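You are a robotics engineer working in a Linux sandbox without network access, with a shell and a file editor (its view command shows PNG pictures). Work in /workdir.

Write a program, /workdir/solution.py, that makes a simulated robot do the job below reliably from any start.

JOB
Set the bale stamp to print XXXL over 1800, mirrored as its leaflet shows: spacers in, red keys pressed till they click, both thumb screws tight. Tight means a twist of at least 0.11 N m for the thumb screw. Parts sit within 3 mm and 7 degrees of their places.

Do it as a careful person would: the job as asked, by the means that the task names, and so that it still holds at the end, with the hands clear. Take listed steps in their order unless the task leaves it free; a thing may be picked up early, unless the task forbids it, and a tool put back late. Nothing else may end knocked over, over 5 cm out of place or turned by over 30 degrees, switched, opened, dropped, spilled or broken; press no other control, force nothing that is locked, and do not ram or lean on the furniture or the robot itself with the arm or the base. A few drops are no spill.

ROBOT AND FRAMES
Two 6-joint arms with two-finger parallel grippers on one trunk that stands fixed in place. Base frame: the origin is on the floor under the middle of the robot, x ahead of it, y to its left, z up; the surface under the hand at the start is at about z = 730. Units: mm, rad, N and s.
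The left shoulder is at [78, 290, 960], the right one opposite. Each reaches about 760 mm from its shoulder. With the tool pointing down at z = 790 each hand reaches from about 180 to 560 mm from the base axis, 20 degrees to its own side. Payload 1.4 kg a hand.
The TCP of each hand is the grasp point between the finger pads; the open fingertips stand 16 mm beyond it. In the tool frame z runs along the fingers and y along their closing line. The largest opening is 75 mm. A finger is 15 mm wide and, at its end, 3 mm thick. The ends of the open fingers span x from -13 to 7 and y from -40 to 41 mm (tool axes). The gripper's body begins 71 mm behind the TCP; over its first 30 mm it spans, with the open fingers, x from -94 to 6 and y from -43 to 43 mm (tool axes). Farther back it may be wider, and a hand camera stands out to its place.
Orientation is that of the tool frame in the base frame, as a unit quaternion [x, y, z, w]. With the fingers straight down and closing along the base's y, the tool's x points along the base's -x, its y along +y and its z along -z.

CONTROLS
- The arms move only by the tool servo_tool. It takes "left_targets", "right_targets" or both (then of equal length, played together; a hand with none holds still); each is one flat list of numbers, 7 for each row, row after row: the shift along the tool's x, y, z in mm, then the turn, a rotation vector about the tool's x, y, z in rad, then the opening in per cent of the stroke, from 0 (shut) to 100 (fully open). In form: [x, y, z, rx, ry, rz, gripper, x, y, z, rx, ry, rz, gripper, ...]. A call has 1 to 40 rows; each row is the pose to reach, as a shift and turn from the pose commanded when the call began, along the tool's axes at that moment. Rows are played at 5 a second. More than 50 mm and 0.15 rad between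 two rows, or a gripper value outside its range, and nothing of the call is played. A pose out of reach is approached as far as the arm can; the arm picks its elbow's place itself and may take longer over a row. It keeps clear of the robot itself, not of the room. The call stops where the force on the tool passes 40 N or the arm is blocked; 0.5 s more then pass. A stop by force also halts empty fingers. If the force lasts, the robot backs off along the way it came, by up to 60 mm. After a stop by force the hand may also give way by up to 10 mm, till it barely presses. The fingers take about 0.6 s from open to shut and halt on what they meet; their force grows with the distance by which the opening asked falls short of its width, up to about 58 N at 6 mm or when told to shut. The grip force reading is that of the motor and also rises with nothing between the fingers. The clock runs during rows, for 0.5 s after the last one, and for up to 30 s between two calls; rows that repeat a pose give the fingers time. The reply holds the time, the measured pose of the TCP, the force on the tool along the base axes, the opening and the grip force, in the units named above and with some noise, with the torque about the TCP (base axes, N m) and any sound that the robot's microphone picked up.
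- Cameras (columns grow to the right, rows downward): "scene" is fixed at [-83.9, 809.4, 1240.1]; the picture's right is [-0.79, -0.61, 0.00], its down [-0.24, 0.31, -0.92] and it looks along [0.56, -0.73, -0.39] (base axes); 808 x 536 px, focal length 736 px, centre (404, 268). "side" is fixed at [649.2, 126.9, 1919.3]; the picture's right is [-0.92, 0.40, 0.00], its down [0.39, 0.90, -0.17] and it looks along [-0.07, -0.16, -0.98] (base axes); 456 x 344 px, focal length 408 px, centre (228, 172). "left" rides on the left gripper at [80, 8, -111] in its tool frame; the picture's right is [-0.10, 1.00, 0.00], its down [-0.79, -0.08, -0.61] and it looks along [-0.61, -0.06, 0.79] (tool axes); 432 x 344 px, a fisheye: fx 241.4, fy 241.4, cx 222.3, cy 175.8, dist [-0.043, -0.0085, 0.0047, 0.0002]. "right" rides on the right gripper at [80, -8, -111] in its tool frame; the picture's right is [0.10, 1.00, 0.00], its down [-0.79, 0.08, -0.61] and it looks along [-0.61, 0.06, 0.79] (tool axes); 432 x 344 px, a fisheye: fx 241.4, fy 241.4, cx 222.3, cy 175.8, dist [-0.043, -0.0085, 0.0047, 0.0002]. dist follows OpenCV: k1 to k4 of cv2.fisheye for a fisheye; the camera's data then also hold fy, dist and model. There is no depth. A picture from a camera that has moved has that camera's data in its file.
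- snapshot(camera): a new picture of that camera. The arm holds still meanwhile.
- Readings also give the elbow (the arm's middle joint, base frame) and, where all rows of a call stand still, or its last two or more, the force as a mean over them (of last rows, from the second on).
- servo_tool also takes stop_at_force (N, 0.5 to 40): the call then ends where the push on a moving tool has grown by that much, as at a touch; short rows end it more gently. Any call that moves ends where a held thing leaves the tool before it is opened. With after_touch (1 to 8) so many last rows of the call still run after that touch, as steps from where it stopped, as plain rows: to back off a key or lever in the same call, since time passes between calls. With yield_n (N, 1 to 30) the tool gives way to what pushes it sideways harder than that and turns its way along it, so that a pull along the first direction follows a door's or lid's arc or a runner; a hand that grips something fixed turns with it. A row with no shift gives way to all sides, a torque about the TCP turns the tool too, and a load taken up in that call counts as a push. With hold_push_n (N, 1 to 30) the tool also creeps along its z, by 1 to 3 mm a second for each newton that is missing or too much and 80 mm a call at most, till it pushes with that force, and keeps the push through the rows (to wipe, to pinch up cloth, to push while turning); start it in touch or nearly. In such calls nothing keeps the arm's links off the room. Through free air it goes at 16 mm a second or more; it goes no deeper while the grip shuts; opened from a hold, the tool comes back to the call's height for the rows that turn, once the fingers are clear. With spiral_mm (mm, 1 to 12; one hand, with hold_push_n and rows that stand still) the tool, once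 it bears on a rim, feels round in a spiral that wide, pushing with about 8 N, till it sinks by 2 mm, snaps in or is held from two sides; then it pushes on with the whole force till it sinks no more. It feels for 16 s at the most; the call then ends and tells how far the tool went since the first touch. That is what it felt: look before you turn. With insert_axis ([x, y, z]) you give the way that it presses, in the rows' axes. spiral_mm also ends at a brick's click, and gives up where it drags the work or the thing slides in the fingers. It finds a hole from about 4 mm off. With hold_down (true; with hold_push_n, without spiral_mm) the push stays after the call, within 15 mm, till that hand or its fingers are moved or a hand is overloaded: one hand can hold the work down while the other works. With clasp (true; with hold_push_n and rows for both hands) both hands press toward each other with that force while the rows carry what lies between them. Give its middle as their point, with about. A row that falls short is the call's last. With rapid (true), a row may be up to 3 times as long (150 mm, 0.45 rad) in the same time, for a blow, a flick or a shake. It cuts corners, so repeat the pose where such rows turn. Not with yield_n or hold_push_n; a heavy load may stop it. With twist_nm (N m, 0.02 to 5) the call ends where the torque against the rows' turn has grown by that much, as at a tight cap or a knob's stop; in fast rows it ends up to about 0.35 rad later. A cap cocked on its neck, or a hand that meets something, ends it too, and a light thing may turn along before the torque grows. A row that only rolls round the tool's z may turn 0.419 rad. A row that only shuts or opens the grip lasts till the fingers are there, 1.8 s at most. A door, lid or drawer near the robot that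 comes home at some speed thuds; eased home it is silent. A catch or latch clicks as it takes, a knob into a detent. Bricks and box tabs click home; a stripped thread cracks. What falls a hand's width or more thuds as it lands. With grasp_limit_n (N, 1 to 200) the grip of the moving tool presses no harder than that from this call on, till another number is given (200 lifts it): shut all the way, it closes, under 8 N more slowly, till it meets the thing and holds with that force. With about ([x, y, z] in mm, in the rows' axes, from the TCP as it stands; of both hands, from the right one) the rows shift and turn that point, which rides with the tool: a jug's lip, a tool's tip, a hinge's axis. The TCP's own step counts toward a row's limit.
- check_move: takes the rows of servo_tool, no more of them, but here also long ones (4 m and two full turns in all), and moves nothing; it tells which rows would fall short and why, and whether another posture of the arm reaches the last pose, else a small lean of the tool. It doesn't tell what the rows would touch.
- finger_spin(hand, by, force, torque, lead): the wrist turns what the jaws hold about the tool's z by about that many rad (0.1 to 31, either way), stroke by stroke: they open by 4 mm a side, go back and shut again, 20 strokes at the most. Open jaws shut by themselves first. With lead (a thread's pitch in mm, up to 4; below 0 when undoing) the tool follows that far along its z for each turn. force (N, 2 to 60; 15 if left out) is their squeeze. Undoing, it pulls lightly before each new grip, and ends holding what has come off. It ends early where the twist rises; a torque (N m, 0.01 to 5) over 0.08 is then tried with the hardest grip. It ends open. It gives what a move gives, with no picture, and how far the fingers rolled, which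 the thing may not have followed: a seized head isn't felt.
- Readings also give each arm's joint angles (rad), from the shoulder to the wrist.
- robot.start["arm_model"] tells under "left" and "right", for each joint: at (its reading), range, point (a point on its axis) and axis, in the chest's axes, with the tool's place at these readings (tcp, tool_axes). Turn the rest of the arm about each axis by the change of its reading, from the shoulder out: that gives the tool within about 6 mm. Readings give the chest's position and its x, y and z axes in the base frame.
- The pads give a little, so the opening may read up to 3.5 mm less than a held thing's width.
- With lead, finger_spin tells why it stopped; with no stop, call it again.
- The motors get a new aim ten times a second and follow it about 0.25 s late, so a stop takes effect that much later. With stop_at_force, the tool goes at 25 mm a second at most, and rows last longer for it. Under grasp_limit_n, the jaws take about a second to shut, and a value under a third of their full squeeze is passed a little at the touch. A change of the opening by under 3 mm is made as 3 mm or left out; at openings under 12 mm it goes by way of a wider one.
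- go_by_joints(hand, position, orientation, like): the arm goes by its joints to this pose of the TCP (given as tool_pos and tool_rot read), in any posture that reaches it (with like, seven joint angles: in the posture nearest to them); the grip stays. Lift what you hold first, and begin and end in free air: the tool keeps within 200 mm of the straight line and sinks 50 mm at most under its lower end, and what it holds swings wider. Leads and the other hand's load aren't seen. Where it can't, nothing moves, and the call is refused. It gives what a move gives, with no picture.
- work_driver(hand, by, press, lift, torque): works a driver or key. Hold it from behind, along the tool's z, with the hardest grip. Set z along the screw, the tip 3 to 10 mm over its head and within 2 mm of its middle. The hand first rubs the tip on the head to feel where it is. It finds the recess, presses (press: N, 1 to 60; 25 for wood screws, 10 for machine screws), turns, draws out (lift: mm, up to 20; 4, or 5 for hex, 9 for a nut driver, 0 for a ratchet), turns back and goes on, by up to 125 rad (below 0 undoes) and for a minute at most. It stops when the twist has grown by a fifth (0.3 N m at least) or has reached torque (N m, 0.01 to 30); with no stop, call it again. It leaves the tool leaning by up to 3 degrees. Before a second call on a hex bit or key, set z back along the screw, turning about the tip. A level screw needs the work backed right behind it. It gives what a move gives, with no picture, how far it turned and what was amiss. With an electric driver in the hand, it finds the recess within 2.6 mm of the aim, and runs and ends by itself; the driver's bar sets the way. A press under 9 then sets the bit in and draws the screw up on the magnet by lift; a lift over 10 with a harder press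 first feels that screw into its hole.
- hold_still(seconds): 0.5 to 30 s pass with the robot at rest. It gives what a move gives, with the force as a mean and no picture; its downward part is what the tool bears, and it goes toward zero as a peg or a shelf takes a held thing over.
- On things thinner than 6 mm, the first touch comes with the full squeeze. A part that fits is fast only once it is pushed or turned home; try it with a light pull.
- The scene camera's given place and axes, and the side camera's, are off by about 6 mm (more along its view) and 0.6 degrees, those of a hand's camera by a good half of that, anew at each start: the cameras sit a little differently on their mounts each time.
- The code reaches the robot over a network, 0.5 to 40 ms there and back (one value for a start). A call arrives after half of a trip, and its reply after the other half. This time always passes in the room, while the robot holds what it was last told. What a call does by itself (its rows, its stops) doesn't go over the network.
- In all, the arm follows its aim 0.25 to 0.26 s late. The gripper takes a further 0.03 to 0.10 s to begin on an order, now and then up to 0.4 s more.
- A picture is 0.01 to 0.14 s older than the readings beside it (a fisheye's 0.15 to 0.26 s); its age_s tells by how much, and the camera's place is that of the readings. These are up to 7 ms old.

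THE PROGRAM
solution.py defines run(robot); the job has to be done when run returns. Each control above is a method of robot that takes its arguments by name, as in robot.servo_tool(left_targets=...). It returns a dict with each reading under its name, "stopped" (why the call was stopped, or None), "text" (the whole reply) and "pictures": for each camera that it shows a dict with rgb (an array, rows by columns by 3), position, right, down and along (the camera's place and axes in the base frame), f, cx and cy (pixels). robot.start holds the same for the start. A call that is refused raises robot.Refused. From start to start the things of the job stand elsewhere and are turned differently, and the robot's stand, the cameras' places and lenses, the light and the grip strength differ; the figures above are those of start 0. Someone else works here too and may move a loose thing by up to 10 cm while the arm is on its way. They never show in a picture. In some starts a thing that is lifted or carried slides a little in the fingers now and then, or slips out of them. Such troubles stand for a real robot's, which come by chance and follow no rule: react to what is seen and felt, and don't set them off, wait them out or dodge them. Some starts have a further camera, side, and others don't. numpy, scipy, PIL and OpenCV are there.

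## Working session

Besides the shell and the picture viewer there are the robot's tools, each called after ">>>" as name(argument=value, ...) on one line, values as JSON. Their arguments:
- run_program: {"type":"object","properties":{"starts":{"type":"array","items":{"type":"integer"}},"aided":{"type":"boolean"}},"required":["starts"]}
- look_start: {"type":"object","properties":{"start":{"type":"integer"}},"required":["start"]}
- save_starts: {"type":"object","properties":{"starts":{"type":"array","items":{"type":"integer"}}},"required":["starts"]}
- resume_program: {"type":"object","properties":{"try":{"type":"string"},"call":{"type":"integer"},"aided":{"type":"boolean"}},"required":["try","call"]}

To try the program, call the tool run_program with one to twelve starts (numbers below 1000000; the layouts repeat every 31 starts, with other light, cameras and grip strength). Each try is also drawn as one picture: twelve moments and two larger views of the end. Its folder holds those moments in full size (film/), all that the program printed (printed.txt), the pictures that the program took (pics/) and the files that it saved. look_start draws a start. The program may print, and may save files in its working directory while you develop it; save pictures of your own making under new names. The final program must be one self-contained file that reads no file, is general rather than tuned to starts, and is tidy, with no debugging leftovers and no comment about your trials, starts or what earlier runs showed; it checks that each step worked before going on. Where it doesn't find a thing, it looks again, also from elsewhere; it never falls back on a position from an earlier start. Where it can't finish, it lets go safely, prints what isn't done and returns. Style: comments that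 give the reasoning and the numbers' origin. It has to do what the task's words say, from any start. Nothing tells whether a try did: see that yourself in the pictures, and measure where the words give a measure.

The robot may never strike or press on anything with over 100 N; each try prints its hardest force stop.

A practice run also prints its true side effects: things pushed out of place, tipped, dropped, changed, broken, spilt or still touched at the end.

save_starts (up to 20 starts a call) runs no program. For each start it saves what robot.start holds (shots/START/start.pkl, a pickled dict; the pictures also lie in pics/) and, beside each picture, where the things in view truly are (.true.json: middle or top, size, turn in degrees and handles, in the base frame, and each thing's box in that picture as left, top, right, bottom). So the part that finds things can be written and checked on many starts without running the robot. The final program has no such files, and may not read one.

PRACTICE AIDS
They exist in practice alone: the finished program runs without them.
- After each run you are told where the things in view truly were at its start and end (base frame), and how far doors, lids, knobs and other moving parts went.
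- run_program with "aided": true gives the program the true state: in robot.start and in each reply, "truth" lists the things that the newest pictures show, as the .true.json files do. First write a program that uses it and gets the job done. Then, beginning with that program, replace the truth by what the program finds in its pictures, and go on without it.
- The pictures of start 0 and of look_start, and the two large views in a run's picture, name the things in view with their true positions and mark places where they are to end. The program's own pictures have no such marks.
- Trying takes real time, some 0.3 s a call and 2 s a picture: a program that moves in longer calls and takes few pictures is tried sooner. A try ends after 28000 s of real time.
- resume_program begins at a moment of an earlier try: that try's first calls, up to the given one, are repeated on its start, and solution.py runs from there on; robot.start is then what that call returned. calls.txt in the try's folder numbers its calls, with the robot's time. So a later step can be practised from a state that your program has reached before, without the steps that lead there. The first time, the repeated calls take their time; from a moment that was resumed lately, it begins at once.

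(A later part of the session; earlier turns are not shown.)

```bash
cd /workdir && cat src/e_parts.py src/g_room.py
```

```text
# ======================================================================================
# The loose parts. A part's frame lies in its middle, with z out of its face, y toward the
# top of its sign and x along the row; set in the holder, it has the holder's axes.
# ======================================================================================

DEPTH, RELIEF = 22.0, 2.0  # all blocks are as deep as a channel; the signs stand proud
TYPE_WIDTH = {"X": 20, "L": 18, "1": 15, "8": 20, "0": 22, "7": 17, "M": 23}
# The 24 ways in which a block can lie with its edges along given axes.
TURNS = np.round(Rotation.create_group("O").as_matrix())
FACES = [np.round(R) for R in (np.eye(3), rx(np.pi / 2), ry(np.pi / 2), rx(-np.pi / 2),
                               ry(-np.pi / 2), rx(np.pi))]


class Shape:
    """A stack of prisms, each given as (anticlockwise polygon, lower z, upper z), and points
    along their edges with the edge's direction and the normals of the two faces there."""

    def __init__(self, material, size, prisms):
        self.material, self.size = material, np.array(size, float)
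        self.round = len(prisms[0][0]) > 4
        self.corners = np.vstack([p + z * UP for p, *ends in prisms for z in ends])
        if not self.round:
            self.corners = CORNERS * size
        rows = []
        for polygon, low, high in prisms:
            ahead = np.roll(polygon, -1, 0)
            sides = unit(np.cross(ahead - polygon, UP))
            for a, b, side, before in zip(polygon, ahead, sides, np.roll(sides, 1, 0)):
                for ends, other in (((a + low * UP, b + low * UP), -UP),
                                    ((a + high * UP, b + high * UP), UP),
                                    ((a + low * UP, a + high * UP), before)):
                    rows += [((p + q) / 2, q - p, side, other)
                             for p, q in cut(ends, 4, False, 0 if self.round else 1)]
        self.points, self.along, *self.normals = np.swapaxes(rows, 0, 1)
        self.outward = unit(self.normals[0] + self.normals[1])
        self.sharp = (self.normals[0] * self.normals[1]).sum(1) < 0.5


def block(material, width, height, relief=0.0):
    outline = np.array(rectangle(-width / 2, width / 2, -DEPTH / 2, DEPTH / 2, 0))
    return Shape(material, (width, DEPTH, height), [(outline, -height / 2, height / 2 - relief)])


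SHAPES = {kind: block("wood", width, 24, RELIEF) for kind, width in TYPE_WIDTH.items()}
SHAPES["spacer"], SHAPES["key"] = block("slate", 16, 21), block("red", 14, 22)
# Stand-ins for a type whose sign has not been seen yet.
SHAPES["wide"], SHAPES["narrow"] = block("wood", 21, 22), block("wood", 16.5, 22)
SHAPES["screw"] = Shape("brass", (24, 24, 22), [(circle((0, 0, 0), 12.2, 12), 2, 11),
                                                (circle((0, 0, 0), 2.6, 6), -11, -3)])
SHAPES["stand"] = Shape("wood", (22, 22, 14), [(circle((0, 0, 0), 11.2, 12), -7, 7)])
SCREW_HEAD = (pose([0, 0, 4.5]), (21, 21, 13))  # what can hide the shank: head and collar


def likeness(view, shape, poses, boxes):
    """How well the shape's edges show in the view for each of the poses (n, 4, 4).

    Returns summed scores and their summed weights. An edge scores up to 1 by the step in
    colour across it; the outline also by having the shape's material on its inside only.
    """
    R, eye = poses[:, :3, :3], view.C[:3, 3]
    own_eye = np.einsum("nji,nj->ni", R, eye - poses[:, :3, 3])[:, None]
    sight = unit(own_eye - shape.points)
    facing = np.array([(sight * normal).sum(2) for normal in shape.normals])
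    outline = (facing.min(0) < 0) & (facing.max(0) > 0)
    # A face seen at a glancing angle is too narrow for its two edges to be told apart.
    weight = outline + 0.6 * shape.sharp * ramp(facing.min(0), 0.1, 0.25)
    if shape is SHAPES["screw"]:
        shank = shape.points[:, 2] < 0
        toward = shape.points[shank] + sight[:, shank] * np.arange(-24, 25, 6)[:, None, None, None]
        weight[:, shank] *= box_distance(toward, *SCREW_HEAD).min(0) > 1
    n, m = np.nonzero(weight)
    points, along, outward = (np.einsum("kij,kj->ki", R[n], a[m])
                              for a in (shape.points, shape.along, shape.outward))
    points += poses[n, :3, 3]
    pixels = view.project(points)
    J = slopes(view.project, poses[0, :3, 3])
    across = along @ J.T @ [[0, 1], [-1, 0]]
    weight = weight[n, m] * norm(across, axis=1) * sample(view.free, pixels, cv2.INTER_NEAREST)
    for T, size in boxes:
        weight *= ray_box(eye, points - eye, T, np.asarray(size) - 0.6) > 1
    across = unit(across) * np.sign((across * (outward @ J.T)).sum(1))[:, None]
    step = norm(sample(view.rgb, pixels + across) - sample(view.rgb, pixels - across), axis=1)
    inside, outside = (sample(view.materials[shape.material], pixels + k * across) for k in (-2, 2))
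    score = step / (step + 20) * (0.4 + 0.6 * inside)
    score = np.where(outline[n, m], 0.7 * score + 0.3 * (inside - outside), score)
    return np.bincount(n, score * weight, len(poses)), np.bincount(n, weight, len(poses))


def rating(views, shape, poses, boxes):
    """The mean score of the shape's edges over all the views, for each of the poses."""
    totals = np.zeros((2, len(poses)))
    for view in views:
        way = np.linspace(poses[0, :3, 3], view.C[:3, 3], 40)
        near = [box for box in boxes if box_distance(way, *box).min() < 22]
        totals += likeness(view, shape, poses, near)
    # A few pixels of edge prove nothing, hence the 15 that count as misses.
    return totals[0] / (totals[1] + 15)


def evolve(rate, poses, sigma, spreads=(1, 1, 0.6, 0.35, 0.2, 0.1), brood=120):
    """The best pose near the given ones, and its rating. Each round jolts the best so far by
    a share of sigma (three shifts and three turns)."""
    rng, scores = np.random.default_rng(0), rate(poses)
    for spread in spreads:
        best = np.argsort(-scores)[:2 + int(8 * spread)]
        young, jolts = poses[rng.choice(best, brood)], rng.normal(size=(brood, 6)) * sigma * spread
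        young[:, :3, 3] += jolts[:, :3]
        young[:, :3, :3] = Rotation.from_rotvec(jolts[:, 3:]).as_matrix() @ young[:, :3, :3]
        poses, scores = np.vstack([poses[best], young]), np.r_[scores[best], rate(young)]
    return poses[scores.argmax()], scores.max()


def resting(shape, R, place, level):
    """The pose of the shape, turned by R, with its lowest corner on that level."""
    return pose([place[0], place[1], level - (shape.corners @ R[2]).min()], R)


def settled(shape, T):
    """The pose in which a part comes to rest that is let go on the board at the pose T."""
    R = T[:3, :3]
    if shape.round and abs(R[2, 2]) < 0.9:
        upward = unit(UP - R[2, 2] * R[:, 2])
    else:
        upward = R[:, np.abs(R[2]).argmax()]
    axis = np.cross(upward * np.sign(upward[2]), UP)
    return resting(shape, from_rotvec(unit(axis) * np.arcsin(norm(axis))) @ R, T[:3, 3], 0)


SLIDING = np.array([1.5, 1.5, 0, 0, 0, 6 * DEG])
TUMBLING = np.array([1.5, 1.5, 1.5, 6 * DEG, 6 * DEG, 6 * DEG])
# The ways in which each material's things can rest. A screw stands on its tip or its head,
# lies on its rim, or leans on rim and tip at 52 degrees.
RESTS = {"wood": [("wide", 0), ("narrow", 0), ("narrow", 90), ("stand", 0)],
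         "slate": [("spacer", 0), ("spacer", 90)],
         "red": [("key", 0), ("key", 90)],
         "brass": [("screw", 0), ("screw", 52), ("screw", 90), ("screw", 180)]}


class Part:
    def __init__(self, kind, T, score):
        self.kind, self.T, self.score = kind, T, score
        self.seat = None  # its number among the SEATS, once it is set
        self.fast = False  # a key that has clicked, or a screw that is tight
        self.doubtful = kind in ("wide", "narrow")  # its sign or the sign's turn is not known yet

    @property
    def shape(self):
        return SHAPES[self.kind]

    @property
    def place(self):
        return self.T[:3, 3]

    @property
    def box(self):
        return self.T, self.shape.size

    @property
    def foot(self):
        return apply(self.T, self.shape.corners)[:, 2].min()

    def refitted(self, views, boxes, sigma=SLIDING):
        """The pose near its own that best fits the views, and that pose's rating."""
        return evolve(lambda poses: rating(views, self.shape, poses, boxes), self.T[None], sigma)


def shares(views, points, boxes):
    """For each material, the share of the views that show it at the points."""
    totals, count = {name: 0.0 for name in views[0].materials}, 0.0
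    for view in views:
        pixels = view.project(points)
        weight = view.sees(points, boxes) * ramp(norm(points - view.C[:3, 3], axis=-1), 600, 330)
        count = count + weight
        for name, image in view.materials.items():
            totals[name] = totals[name] + weight * sample(image, pixels)
    return {name: total / (count + 0.1) for name, total in totals.items()}, count


def find_blobs(views, boxes):
    """Spots (strength, material, place) on and around the board where a part may lie.

    A point inside a part shows its material from every side; a point beside it does not.
    """
    points = level_points(np.arange(-420, 421, 2.5), np.arange(-250, 271, 2.5), 13)
    points[~on_board(points), 2] += TABLE_Z
    share, _ = shares(views, points, boxes)
    blobs = []
    for material in RESTS:
        solid = share[material] ** 3
        spot = blurred(solid, 2.2) - 0.9 * blurred(solid, 7)
        peaks = (spot >= cv2.dilate(spot, np.ones((9, 9)))) & (spot > (0.25 if material == "slate" else 0.15))
        blobs += [(strength, material, place) for strength, place in zip(spot[peaks], points[peaks])]
    return sorted(blobs, key=lambda blob: -blob[0])


def best_views(views, place, boxes, count=5):
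    seeing = [view for view in views if view.sees(place + CORNERS * 12, boxes).mean() > 0.6]
    return sorted(seeing, key=lambda view: norm(view.C[:3, 3] - place))[:count]


def fit_blob(views, material, place, levels, boxes):
    """The part of that material, resting on one of the levels, that best explains the views."""
    fits = []
    for (kind, tilt), level in itertools.product(RESTS[material], levels):
        shape = SHAPES[kind]
        yaws = np.arange(0, 360 if shape.round else 180, 360 if shape.round and tilt % 180 == 0 else 15)
        seeds = [resting(shape, rz(yaw * DEG) @ ry(tilt * DEG), place[:2] + shift, level)
                 for yaw in yaws for shift in itertools.product((-3, 0, 3), repeat=2)]
        fits.append(Part(kind, *evolve(lambda poses: rating(views, shape, poses, boxes),
                                       np.array(seeds), SLIDING, (1, 0.6, 0.35, 0.15), 60)))
    return max(fits, key=lambda part: part.score)


# The strokes of the mirrored signs, in mm on the type's face; they are 2.4 mm wide.
RING = circle((0, 0, 0), 1, 16)[[*range(16), 0], :2]
STROKES = {"X": [[(-6, -6.8), (6, 6.8)], [(-6, 6.8), (6, -6.8)]],
           "L": [[(5, 6.8), (5, -6.8), (-5, -6.8)]],
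           "1": [[(-1.9, -6.8), (-1.9, 6.8), (3.5, 3.4)]],
           "7": [[(4.6, 6.8), (-4.6, 6.8), (1.5, -6.8)]],
           "M": [[(-7.6, -6.8), (-7.6, 6.8), (0, -1.2), (7.6, 6.8), (7.6, -6.8)]],
           "0": [RING * 6.75],
           "8": [RING * [4.8, 3.4] + [0, y] for y in (-3.4, 3.4)]}


def sign_template(kind):
    """The sign at 2 pixels a mm, as a camera blurs it, with zero mean and unit deviation."""
    canvas = np.ones((240, 240), np.float32)
    cv2.polylines(canvas, [np.round(np.array(s) * 10 + 119.5).astype(np.int32) for s in STROKES[kind]],
                  False, 0, 24)
    half = min(TYPE_WIDTH[kind] - 3, 18)
    template = blurred(canvas, 9)[2::5, 2::5][24 - 18:24 + 18, 24 - half:24 + half]
    return (template - template.mean()) / template.std()


# By sign and quarter turn; turns that look the same are left out.
TEMPLATES = {(kind, quarters): np.rot90(sign_template(kind), -quarters).copy()
             for kind in STROKES for quarters in range({"0": 1, "8": 2, "X": 2}.get(kind, 4))}


def read_face(views, face, boxes):
    """How well the face at that pose (z outward) shows each sign in each of four turns, as
    {(kind, quarter turns): correlation}, and how finely it was seen, in pixels a mm."""
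    steps = np.arange(-11.75, 12, 0.5)
    points = apply(face, level_points(steps, steps))
    scores, total, finest = dict.fromkeys(TEMPLATES, 0.0), 1e-9, 0.0
    for view in views:
        toward = view.C[:3, 3] - face[:3, 3]
        fineness = view.focal[0] * (toward @ face[:3, 2]) / (toward @ toward)
        seen = view.sees(points, boxes).astype(np.float32)
        if fineness < 0.25 or seen[10:-10, 10:-10].mean() < 0.7:
            continue
        weight = (fineness * seen[10:-10, 10:-10].mean()) ** 4
        total, finest = total + weight, max(finest, weight**0.25)
        patch = sample(view.rgb[..., 0], view.project(points), cv2.INTER_CUBIC)
        patch = (patch / np.average(patch[8:-8, 8:-8] + 1, weights=seen[8:-8, 8:-8]) - 1) * seen
        for sign, template in TEMPLATES.items():
            even = np.full(template.shape, 1 / template.size, np.float32)
            product, mean, square = (cv2.matchTemplate(*pair, cv2.TM_CCORR) for pair in (
                (patch, template * even), (patch, even), (patch**2, even)))
            # The grain of bare wood varies by under a tenth; that much is not a sign.
            scores[sign] += weight * (product / np.sqrt(square - mean**2 + 0.1**2)).max()
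    return {sign: score / total for sign, score in scores.items()}, finest


def face_poses(part):
    """The poses (z outward) of the middles of the part's faces, but for the one it lies on."""
    faces = [part.T @ pose(R[:, 2] * part.shape.size / 2, R) for R in FACES]
    return [face for face in faces if face[2, 2] > -0.5]


def read_sign(part, views, boxes):
    """Gives a stand-in its kind and true pose if one of its faces clearly shows a sign.

    Otherwise returns its faces, each as (fineness of the best view, best correlation, pose).
    """
    faces, signs = [], []
    for face in face_poses(part):
        scores, fineness = read_face(views, face, boxes)
        faces.append((fineness, max(scores.values()), face))
        signs += [(score, kind, face[:3, :3] @ rz(quarters * np.pi / 2))
                  for (kind, quarters), score in scores.items() if fineness > 0.5]
    signs.sort(key=lambda sign: -sign[0])
    # True signs correlate by 0.8 or more, bare faces by under 0.65. As a 1 is much like a
    # piece of an L or M, and an X like a turned X, the block's width has a say too.
    if not signs or signs[0][0] < 0.7:
        return faces
    rivals = []
    for score, kind, R in signs[:3]:
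        T, fit = Part(kind, resting(SHAPES[kind], R, part.place, part.foot), 0).refitted(views, boxes)
        rivals.append((score + 1.5 * fit, kind, T, fit))
    rivals.sort(key=lambda rival: -rival[0])
    if rivals[0][0] - rivals[1][0] < 0.08:
        return faces
    _, part.kind, part.T, part.score = rivals[0]
    part.doubtful = part.kind == "0"
    return []


def ring_stretch(view, T):
    """By how many mm the ring on a nought at the pose T is longer along its y than its x.

    The block is square, and only this (some 0.13 mm) tells upright from turned."""
    ways, radii = circle((0, 0, 0), 1, 48), np.arange(3.5, 9.6, 0.1)
    for _ in range(3):
        pixels = view.project(apply(T, ways[:, None] * radii[:, None] + 11 * UP))
        red = sample(view.rgb[..., 0], pixels, cv2.INTER_CUBIC)
        wood = np.minimum(red[:, :25].max(1), red[:, -25:].max(1))
        ink = np.maximum((0.3 * red.min(1) + 0.7 * wood)[:, None] - red, 1e-6)
        radius = ink @ radii / ink.sum(1)
        T = T @ pose(2 * radius @ ways / len(ways))
    return 8 * np.mean(radius * (ways[:, 1] ** 2 - ways[:, 0] ** 2))


def off_board(place):
    """The way from the board's nearest point to the place; zero on the board."""
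    return np.r_[place[:2] - np.clip(place[:2], -BOARD_HALF, BOARD_HALF), 0]


def likeliest_top(part):
    """A plain block's pose, with its z out of the face that is most likely its top.

    One that lies beside the board has toppled off it, so its top points away from the board.
    """
    away = unit(off_board(part.place))
    poses = [part.T @ pose(R=rx(k * np.pi / 2)) for k in range(4)]
    T = max(poses, key=lambda T: T[:3, 2] @ (away + 0.7 * UP))
    return resting(part.shape, T[:3, :3], part.place, part.foot)


# ======================================================================================
# What is in the way: a map of heights over the board's plane. Hands come and go
# vertically, so a pose that is clear has a clear approach too.
# ======================================================================================

CELL, MAP_HALF = 2.0, np.array([700.0, 600.0])
# The slab that the arms stand on, in the base frame: measured in scene pictures, plus 8 mm.
SLAB = (pose([0, 0, 823]), (2 * 180, 2 * 440, 2 * 40))


class HeightMap:
    def __init__(self, z=None):
        self.z = np.full((2 * MAP_HALF[::-1] / CELL).astype(int), TABLE_Z, np.float32) if z is None else z

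    def copy(self):
        return HeightMap(self.z.copy())

    @staticmethod
    def cells(points):
        return (np.asarray(points)[..., :2] + MAP_HALF) / CELL

    def add(self, T, size):
        """Raises the map under a box to the box's top."""
        corners = apply(T, CORNERS * size)
        hull = cv2.convexHull(np.round(self.cells(corners) * 16).astype(np.int32))
        under = cv2.fillConvexPoly(np.zeros(self.z.shape, np.uint8), hull, 1, shift=4) > 0
        self.z[under] = np.maximum(self.z[under], corners[:, 2].max())
        return self

    def at(self, points):
        i = np.clip(self.cells(points) + 0.5, 0, np.array(self.z.shape[::-1]) - 1).astype(int)
        return self.z[i[..., 1], i[..., 0]]

    def headroom(self, poses, points):
        """For each of the poses (..., 4, 4), how far its lowest point stays above the map."""
        placed = points @ np.swapaxes(poses[..., :3, :3], -1, -2) + poses[..., None, :3, 3]
        return (placed[..., 2] - self.at(placed)).min(-1)


def clutter(views, boxes):
    """The heights of the board and of the things around it, apart from the boxes.

    A point is taken as solid if most views show neither board, table nor wood there, and
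    if the same holds for all points under it."""
    step = 4
    ground = level_points(*(np.arange(-half, half, step) + (step - CELL) / 2 for half in MAP_HALF))
    beyond = box_distance(ground, *BOARD_BOX)
    near = (beyond < 130) & (ground[..., 1] > -BOARD_HALF[1])
    points = ground[near] + np.arange(step, 64, step)[:, None, None] * UP
    points[..., 2] += TABLE_Z * ~on_board(points)
    solid = count = np.zeros(points.shape[:2])
    for view in views:
        known = np.any([view.outline(apply(T, CORNERS * size)) for T, size in boxes], 0)
        free = view.free & ~grown(known, 3)
        odd = np.clip(1 - view.materials["bare"] - view.materials["wood"], 0, 1)
        pixels, weight = view.project(points), ramp(norm(points - view.C[:3, 3], axis=-1), 600, 330)
        solid, count = solid + weight * sample(odd * free, pixels), count + weight * sample(free, pixels)
    height = np.zeros(near.shape, np.float32)
    height[near] = step * np.cumprod(solid > 0.5 * count + 0.3, 0).sum(0)
    # Pale tops are carved away, so a thing counts as 10 mm higher than its highest part nearby.
    height = grown(grown(height > 0, -1), 1) * (cv2.dilate(height, np.ones((9, 9))) + 10)
    # Farther out than the views reach, leaflets and tubs stand on the table.
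    height = np.maximum(height, np.clip(beyond - 100, 0, 130) * ramp(ground[..., 1], -200, 200))
    height += TABLE_Z * ~on_board(ground, -1)
    return HeightMap(np.kron(height, np.ones((round(step / CELL),) * 2)).astype(np.float32))
```

```bash
cd /workdir && cat src/h_bench.py src/i_plan.py
```

```text
# ======================================================================================
# Looking and getting about
# ======================================================================================

TRAVEL_Z = 75.0  # a carried part then passes 10 mm over a screw that stands in the holder
NEEDED = {"wood": 8, "slate": 2, "red": 2, "brass": 2}
BYSTANDERS = ("7", "M", "stand")  # no part of the job; they stay where they are
CONVINCING = 0.45  # true parts rate 0.5 to 0.75; pieces of other things rate less


class Bench:
    """The robot's two arms and all that they have seen."""

    def __init__(self, robot):
        self.robot = robot
        views = [View(p) for name, p in robot.start["pictures"].items() if name != "side"]
        self.board, _ = find_board(views, 740)
        self.arms = [Arm(robot, hand, self.board) for hand in SIDE]
        self.holder, self.parts, self.working = None, [], None
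        self.fixed = HeightMap().add(*BOARD_BOX)
        self.pictures = itertools.count()
        self.tours = 0
        self.stale = True  # whether things may lie otherwise than self.parts says

    # ---- What is in the way ----

    def lying(self, *without):
        return [part for part in self.parts
                if part not in without and all(part is not arm.part for arm in self.arms)]

    def slab(self):
        arm = self.working or self.arms[0]
        return arm.base(arm.errors) @ SLAB[0], SLAB[1]

    def boxes(self, *without, holder=True):
        """Boxes around all that can hide a part or be in a hand's way."""
        boxes = [BOARD_BOX, self.slab()] + [part.box for part in self.lying(*without)]
        return boxes + (holder_boxes(self.holder) if holder and self.holder is not None else [])

    def obstacles(self, *without, holder=True):
        heights = self.fixed.copy()
        for box in self.boxes(*without, holder=holder):
            heights.add(*box)
        return heights

    # ---- Getting about ----

    def way(self, arm, T):
        """Joint readings for a way up, across and down to T, as low as is clear of things."""
        if not arm.exact:
            if arm.tool[2, 3] < TRAVEL_Z - 10:
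                arm.move(raised(arm.tool, TRAVEL_Z - arm.tool[2, 3]))
            arm.synchronise()
        start, points, heights = arm.tool, hand_points(arm.hand, arm.opening, 6), self.obstacles()
        if arm.part:
            points = np.vstack([points, apply(arm.held, CORNERS * (arm.part.shape.size + 6))])
        for level in TRAVEL_Z + np.array([0, 35, 70, 105]):
            A, B = (raised(P, max(level - P[2, 3], 0)) for P in (start, T))
            across = arm.swing(A, B)
            if heights.headroom(np.array([arm.tool_at(q) for q in across]), points).min() > 0:
                break
        return arm.line(start, A, 15) + across + (arm.line(B, T) if B[2, 3] > T[2, 3] else [])

    def park(self, arm):
        """Takes the hand up and out to its own side."""
        arm.local = np.eye(4)
        arm.play(self.way(arm, inv(self.board) @ tool_pose([340, -380 * SIDE[arm.hand], 900], 0)))

    def go(self, arm, T, **options):
        """Takes the tool to a pose in free air, with the other arm out of its way."""
        if self.working is not arm:
            self.park(self.arms[arm is self.arms[0]])
            self.working = arm
        arm.local = np.eye(4)
        for _ in range(2):
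            if norm(arm.land(T, way=self.way(arm, raised(T, 12)), **options)) < 8 and arm.exact:
                return
        raise Trouble(f"the {arm.hand} hand did not get to its place")

    # ---- Looking ----

    def locate(self, view, holder_mm):
        """Finds where the view was taken from and where it shows the holder."""
        view.C, spread = view.arm.expected_camera(view.q)
        holder = fit_camera(view, spread, self.holder, holder_mm, self.boxes(holder=False))
        view.arm.learn(view)
        if view.holder_share > 0.4:
            self.put_holder(holder)

    def put_holder(self, holder):
        for part in self.parts:
            if part.seat is not None:
                part.T = holder @ inv(self.holder) @ part.T
        self.holder = holder

    def look(self, arm, holder_mm=1.5):
        """A located view from the arm's camera. Notes if a loose part is gone from its place."""
        view = View(self.robot.snapshot(camera=arm.hand)["pictures"][arm.hand])
        view.arm, view.q, view.opening, view.number = arm, arm.q, arm.width, next(self.pictures)
        view.free &= ~grown(gripper_mask(view, arm.mount(), arm.width), 2 if arm.sightings else 9)
        beside_fingers = view.free
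        if arm.part:
            view.free = view.free & ~grown(view.outline(apply(arm.held, arm.part.shape.corners), arm.mount()), 4)
        self.locate(view, holder_mm)
        for part in self.lying():
            inside = apply(part.T, part.shape.corners[:24] * 0.6)
            if (part.seat is None and norm(view.C[:3, 3] - part.place) < 350
                    and view.sees(inside, self.boxes(part)).all()):
                self.stale |= sample(view.materials[part.shape.material], view.project(inside)).mean() < 0.2
        view.free = beside_fingers
        return view

    def viewpoint(self, target, rate, distances, aside=(0.0, -0.6, 0.6), arms=None):
        """The arm and the pose that show the target clear of the fingers and rate best.

        rate takes the camera's places, the headings and the tilts of all candidates."""
        heights, best = self.obstacles(), (-np.inf, None, None)
        turns = list(itertools.product(HEADINGS, np.array([-25, -10, 0, 12, 25, 40, 55]) * DEG))
        heading, tilt = np.array(turns).T[..., None]
        sights = np.array([unit(np.array([-0.28, a, 1])) * d for a in aside for d in distances])
        for arm in arms or self.arms:
            camera = arm.mount()[:3, 3]
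            poses = np.repeat([[tool_pose(target, *turn)] for turn in turns], len(sights), 1)
            poses[..., :3, 3] -= np.einsum("tsij,sj->tsi", poses[..., :3, :3], camera + sights)
            eyes = poses[..., :3, :3] @ camera + poses[..., :3, 3]
            score = rate(eyes, heading, tilt) - 0.1 * (arm is not self.working)
            usable = ((np.minimum(arm.ease(poses), arm.ease(raised(poses, 20))) > 0) & (poses[..., 2, 3] > 55)
                      & (ray_box(target, eyes - target, *self.slab()) > 1))
            poses, score = poses[usable], score[usable]
            score[heights.headroom(poses, hand_points(arm.hand, STROKE, 8)) < 10] = -np.inf
            if len(score) and score.max() > best[0]:
                best = (score.max(), arm, poses[score.argmax()])
        return best[1:]

    def close_up(self, target, direction, heading=None):
        """A list with a near view of the target from about that direction; empty if there is none."""
        def rate(eyes, headings, _):
            turned = 0 if heading is None else np.abs(wrapped(headings - heading, np.pi))
            return unit(eyes - target) @ unit(direction) - norm(eyes - target, axis=-1) / 600 - 0.2 * turned

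        arm, T = self.viewpoint(target, rate, (150, 175, 200, 230, 270))
        if arm is None:
            return []
        self.go(arm, T, opening=STROKE)
        return [self.look(arm)]

    def tour(self):
        """Views of the whole board and its margin, each spot from several sides, and from
        other sides than on the last tour."""
        views, flip = [], (-1) ** self.tours
        self.tours += 1
        for arm in sorted(self.arms, key=lambda arm: arm is not self.working):
            s, own = SIDE[arm.hand], []
            for x, y, turn in ((85, 0, 0), (85, 150, 45), (250, 150, -30), (250, 0, 60),
                               (250, -150, -45), (85, -150, 30)):
                target = np.array([s * x, y, 0.0])
                _, T = self.viewpoint(
                    target, lambda eyes, heading, tilt: -norm(eyes - target, axis=-1) / 150
                    - np.abs(wrapped(heading - (90 + s * flip * turn) * DEG)) - 1.5 * np.abs(tilt),
                    (280, 330, 380), [0], [arm])
                if T is None:
                    continue
                self.go(arm, T, opening=STROKE)
                own.append(self.look(arm))
                if len(arm.sightings) in (1, 5):
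                    arm.fingers = match_fingers(arm.hand, own)
            views += own
        return views

    # ---- Taking stock ----

    def survey(self):
        """Finds the holder and all parts afresh; what is known of parts that stayed put is kept."""
        views = self.tour()
        holder = find_holder(views)
        if holder is None:
            raise Trouble("the holder was not found")
        self.put_holder(holder)
        # The first views were located before the arm was calibrated, so all are done again.
        for holder_mm in (4, 1):
            for view in views:
                self.locate(view, holder_mm)
        self.parts = [part for part in self.parts if self.still_there(part, views)]
        found = []
        for _, material, place in find_blobs(views, self.boxes(*self.parts)):
            if all(norm((part.place - place)[:2]) > 14 for part in self.parts):
                part = self.explain(views, material, place)
                if part:
                    self.parts.append(part)
                    found.append(part)
        self.fixed = clutter(views, [part.box for part in self.parts] + holder_boxes(self.holder))
        self.stale = False
        for part in sorted(found, key=lambda part: part.place[0] * -SIDE[self.working.hand]):
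            self.study(part, best_views(views, part.place, self.boxes(part)))

    def still_there(self, part, views):
        boxes = self.boxes(part)
        T, score = part.refitted(best_views(views, part.place, boxes), boxes, SLIDING / 2)
        turn = 0 if part.shape.round else gap(part.T, T)[5]
        least = CONVINCING if part.seat is None else 0.25  # in a row, edges lie against edges
        return score > least and norm(gap(part.T, T)[:3]) < 3.5 and abs(turn) < 10 * DEG

    def explain(self, views, material, place):
        """The part that a blob stands for, or None."""
        boxes = self.boxes()
        on_holder = min(box_distance(place * [1, 1, 0], *box) for box in holder_boxes(self.holder)) < 3
        views = best_views(views, place, boxes)
        if on_holder or not views:
            return None
        levels = [0] * bool(on_board(place, -6)) + [TABLE_Z] * (not on_board(place, -3))
        part = fit_blob(views, material, place, levels, boxes)
        # Around a piece of some larger thing, the same material goes on.
        spill = []
        for view in views:
            outline = view.outline(apply(part.T, part.shape.corners))
            spill.append(view.materials[material][grown(outline, 5) & ~grown(outline, 2)].mean())
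        part.score -= 0.3 * np.median(spill)
        if part.kind in ("spacer", "key"):
            part.T = likeliest_top(part)
        return part if part.score > CONVINCING else None

    def study(self, part, views):
        """Looks at a type from more sides until its sign is read, or none is left to look at."""
        boxes, tried = self.boxes(part), []
        while part.kind in ("wide", "narrow") and (faces := read_sign(part, views, boxes)):
            away = unit(off_board(part.place))
            untried = [(correlation > 0.65, face[:3, 2] @ (away + 0.3 * UP), face)
                       for fineness, correlation, face in faces
                       if (fineness < 0.6 or correlation > 0.65) and all(face[:3, 2] @ t < 0.7 for t in tried)]
            if not untried:
                # The sign must be on a face that could not be seen, or else underneath.
                fineness, _, face = min(faces, key=lambda f: f[0] - 0.1 * f[2][:3, 2] @ away)
                R = face[:3, :3] if fineness < 0.35 else max(faces, key=lambda f: f[2][2, 2])[2][:3, :3] @ rx(np.pi)
                turn = max(TURNS[TURNS[:, 0, 0] != 0] if part.kind == "narrow" else TURNS,
                           key=lambda turn: part.T[:3, :3] @ turn[:, 2] @ R[:, 2])
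                part.T = resting(part.shape, part.T[:3, :3] @ turn, part.place, part.foot)
                return
            tried.append(max(untried, key=lambda face: face[:2])[2][:3, 2])
            views = views + self.close_up(part.place, tried[-1] + 0.8 * UP)
            part.T, part.score = part.refitted(views, boxes)
        if part.kind == "0" and part.doubtful and part.T[2, 2] > 0.9:
            stretches = []
            # One view measures the stretch to about 0.06 mm.
            while len(stretches) < 2 or (abs(sum(stretches)) < 0.25 and len(stretches) < 6):
                views = self.close_up(part.place, UP, len(stretches) * 75 * DEG)
                part.T, part.score = part.refitted(views, boxes, SLIDING / 2)
                stretches.append(sum(ring_stretch(view, part.T) for view in views))
            say("ring", np.array(stretches))  # DEV
            part.T, part.doubtful = part.T @ pose(R=rz((sum(stretches) < 0) * np.pi / 2)), False


# ======================================================================================
# Planning the grips. A part goes into the holder in one transfer if some grip suits both
# ends. Otherwise it is put down on the way: to turn it, to pass it to the other hand, or
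# to roll it onto another face by picking it up at one tilt and putting it down at another.
# ======================================================================================

PINCH = np.array([1.0, 0.0, 11.5])  # the middle of the pads' last 10 mm, in the tool frame
# Beyond these tilts the fingers' heel, or the camera, is lower than the fingertips.
TILTS = np.array([-36, -25, -12, 0, 12, 25, 38, 50]) * DEG
SETTING_HEIGHT = WALL_TOP - PLATE_TOP + 1.5  # fingertips this far up a block clear the walls
QUARTER_TURNED = np.array([[np.argmax((TURNS * (rz(-k * np.pi / 2) @ R)).sum((1, 2))) for R in TURNS]
                           for k in range(4)])

Slot = collections.namedtuple("Slot", "kind T")
Grip = collections.namedtuple("Grip", "cost arm tool opening width")
Transfer = collections.namedtuple("Transfer", "cost grip goal final")  # goal: the part's pose


def pinching(point, heading, tilt):
    """The tool's pose with its pinch over the point and its fingertips down to the point's level."""
    dip = 5 * np.cos(tilt) + 6 * abs(np.sin(tilt))
    return tool_pose(point + dip * UP, heading, tilt) @ pose(-PINCH)


PINCHINGS = np.array([[pinching(np.zeros(3), heading, tilt) for tilt in TILTS] for heading in HEADINGS])


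def awkwardness(arm, poses):
    """The cost of working at each pose, in transfers; infinite if it or its approach is out of reach."""
    ease = np.minimum(arm.ease(poses), arm.ease(raised(poses, 50)))
    return np.where(ease > 0, 0.3 * ramp(ease, 0.25, 0) + 0.6 * (1 + poses[..., 2, 2]), np.inf)


def twins(kind):
    """The turns about its z that leave a part of that kind looking the same."""
    count = {"L": 1, "1": 1, "wide": 4, "narrow": 4, "screw": len(HEADINGS)}.get(kind, 2)
    return np.array([pose(R=rz(2 * np.pi * k / count)) for k in range(count)])


def grips(arms, part, heights):
    """All the ways to take hold of the part that are in reach and touch nothing else."""
    shape, R = part.shape, part.T[:3, :3]
    body = apply(part.T, shape.corners[:24])  # all of a block, or the head of a screw
    middle, foot = body.mean(0), apply(part.T, shape.corners)[:, 2].min()
    if not shape.round:
        axis = R[:, np.argmin(np.abs(R[2]))]
        skews = np.abs(wrapped(HEADINGS, np.pi / 2))
    elif abs(R[2, 2]) < 0.95:
        axis, skews = R[:, 2], np.abs(wrapped(HEADINGS, np.pi)) * 3
    else:
        axis, skews = R[:, 0], 0 * HEADINGS
    tools, costs = [], []
    for height, ahead in itertools.product((2.5, 5, 8, SETTING_HEIGHT), (0, -3, 3.5)):
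        if foot + height < body[:, 2].max() - 5.5:
            tool = pose([*middle[:2], foot + height], rz(np.arctan2(axis[1], axis[0]))) @ PINCHINGS
            tool[..., :3, 3] += ahead * np.cross(tool[..., :3, 1], UP)
            off_middle = norm(tool[..., :3, :] @ np.r_[PINCH, 1] - middle, axis=-1)
            # A grip on two corners holds too, but the part may twist in it: a last resort.
            cost = off_middle / (8 if shape.round else 40) + (0.9 * (skews > 0.1) + skews)[:, None]
            tools.append(tool[skews < 0.8].reshape(-1, 4, 4))
            costs.append(cost[skews < 0.8].ravel())
    tools, costs = np.vstack(tools), np.concatenate(costs)
    widths = np.round(np.ptp(tools[:, :3, 1] @ body.T, axis=1))
    found = []
    for arm, width in itertools.product(arms, np.unique(widths)):
        cost = costs + awkwardness(arm, tools)
        left = np.nonzero((widths == width) & np.isfinite(cost))[0]
        for play, spare, risk in ((5, 4, 0), (4, 1.5, 0.2), (2.2, 0.3, 0.7)):
            clear = heights.headroom(tools[left], hand_points(arm.hand, width + 2 * play, spare)) > 1
            found += [Grip(cost[i] + risk, arm, tools[i], width + 2 * play, width) for i in left[clear]]
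            left = left[~clear]
    return found


def setting_costs(arm, slot, tools, heights):
    """The cost of setting a part into its slot with the tool at each of the poses."""
    cost, own = awkwardness(arm, tools), inv(slot.T) @ tools
    if slot.kind == "screw":
        cost[np.abs(own[..., 2, 1]) > 0.05] = np.inf
    else:
        # The pads must hold a block by its depth: that lines it up with the channel.
        cost[np.abs(own[..., 1, 1]) < 0.998] = np.inf
    usable = np.isfinite(cost)
    clear = heights.headroom(tools[usable], hand_points(arm.hand, 32, 1.5)) > 0.7
    cost[usable] += np.where(clear, 0, np.inf)
    return cost


def parking_costs(arms, heights, keep_off):
    """Free spots on the board, and the cost of each grip there, by arm, spot, heading and tilt."""
    spots = level_points(np.arange(-280, 281, 35), np.arange(-125, 126, 25)).reshape(-1, 3)
    around = spots[:, None] + np.vstack([circle((0, 0, 0), r, 20) for r in (0, 10, 20, 30)])
    spots = spots[np.maximum(heights.at(around), keep_off.at(around)).max(1) < 1]
    tools = np.array([pose(spot + 8 * UP) @ PINCHINGS for spot in spots])
    costs = np.array([awkwardness(arm, tools) for arm in arms])
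    for arm, cost in zip(arms, costs):
        usable = np.isfinite(cost)
        clear = heights.headroom(tools[usable], hand_points(arm.hand, 34, 5)) > 2
        cost[usable] += np.where(clear, 0, np.inf)
    return spots, costs


def costs_to_go(arms, kind, slot, parking, heights):
    """What it still costs to set a part that is put down, by spot, the hand's heading, and
    the part's turn (one of TURNS) relative to that heading. Found by value iteration."""
    shape = SHAPES[kind]
    upright, axis_across = TURNS[:, 2, 2] == 1, TURNS[:, 1, 2] != 0
    held = np.full((len(arms), len(TILTS), len(TURNS)), np.inf)
    for (a, arm), j, ahead in itertools.product(enumerate(arms), np.nonzero(upright)[0], (0, -3, 3.5)):
        own = pose(R=TURNS[j].T) @ pose([ahead, 0, SETTING_HEIGHT - shape.size[2] / 2]) @ PINCHINGS[0]
        tools = (slot.T @ twins(kind))[:, None] @ own
        held[a, :, j] = np.minimum(held[a, :, j], setting_costs(arm, slot, tools, heights).min(0))
    for _ in range(5):
        pick = (parking[..., None] + held[:, None, None]).min((0, 3)) + 9 * shape.round * axis_across
        to_go = 1 + np.min([np.roll(pick, -6 * k, 1)[..., QUARTER_TURNED[k]] for k in range(4)], 0)
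        if shape.round:
            to_go[..., upright] += 1.5  # a screw that is stood on its tip may topple
        put = (parking[..., None] + to_go[:, :, None]).min((1, 2))
        for t, u, quarter in itertools.product(range(len(TILTS)), range(len(TILTS)), (-1, 0, 1)):
            rolled = [np.argmax((TURNS * (ry(quarter * np.pi / 2) @ R)).sum((1, 2))) for R in TURNS]
            slant = slant_cost(TILTS[t] - TILTS[u] - quarter * np.pi / 2)
            held[:, t] = np.minimum(held[:, t], put[:, u, rolled] + slant)
    return np.minimum(to_go, 9)


def slant_cost(angle):
    """The cost of letting go of a part at a slant; from up to 20 degrees it drops onto its face."""
    return np.where(np.abs(angle) < 20 * DEG, 0.5 * (angle / (20 * DEG)) ** 2, np.inf)


def plan_transfer(arms, part, slot, heights, keep_off=None):
    """The best next transfer of the part toward its slot, or None if it cannot be gripped.

    With a keep_off map the part is only to be put aside, somewhere off that map's heights."""
    options, best = grips(arms, part, heights), Transfer(np.inf, None, None, False)
    goals = slot.T @ twins(part.kind)
    for arm in arms if keep_off is None else []:
        own = [grip for grip in options if grip.arm is arm]
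        if own:
            tools = goals[:, None] @ (inv(part.T) @ [grip.tool for grip in own])
            cost = setting_costs(arm, slot, tools, heights) + [grip.cost for grip in own]
            k, i = np.unravel_index(cost.argmin(), cost.shape)
            if cost[k, i] < best.cost:
                best = Transfer(cost[k, i], own[i], goals[k], True)
    if options and best.cost > 1.2:
        spots, parking = parking_costs(arms, heights, keep_off or heights)
        to_go = costs_to_go(arms, part.kind, slot, parking, heights)
        to_go += norm(spots - part.place, axis=1)[:, None, None] / 2000
        best = best_detour(arms, part, options, spots, parking, to_go, heights, best)
    return best if best.grip else None


def best_detour(arms, part, options, spots, parking, to_go, heights, best):
    """The transfer to a parking spot that beats the best one so far, else that one."""
    @functools.cache
    def put_down(a, t, skew, j):
        cost = parking[a, :, :, t] + np.roll(to_go[..., j], -skew, 1)
        return cost.min(), *np.unravel_index(cost.argmin(), cost.shape)

    skewed = np.array([rz(skew * HEADINGS[1]) @ TURNS for skew in range(6)])
    for grip in sorted(options, key=lambda grip: grip.cost):
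        held = inv(grip.tool) @ part.T
        if part.shape.round:
            held = squared(held)
        for t in range(len(TILTS)) if grip.cost + to_go.min() < best.cost else []:
            traces = (skewed * (PINCHINGS[0, t] @ held)[:3, :3]).sum((2, 3))
            skew, j = np.unravel_index(traces.argmax(), traces.shape)
            cost, s, h = put_down(arms.index(grip.arm), t, skew, j)
            cost += grip.cost + slant_cost(np.arccos(min((traces.max() - 1) / 2, 1)))
            if cost < best.cost:
                goal = resting(part.shape, (PINCHINGS[h, t] @ held)[:3, :3], spots[s], 0)
                if heights.headroom(goal @ inv(held), hand_points(grip.arm.hand, grip.opening, 2)) > 1.5:
                    best = Transfer(cost, grip, goal @ inv(held) @ inv(grip.tool) @ part.T, False)
    return best


def squared(held):
    """A round part's pose in the hand, spun so that its y lies along the closing line."""
    return held @ pose(R=rz(np.arctan2(-held[1, 0], held[1, 1])))
```

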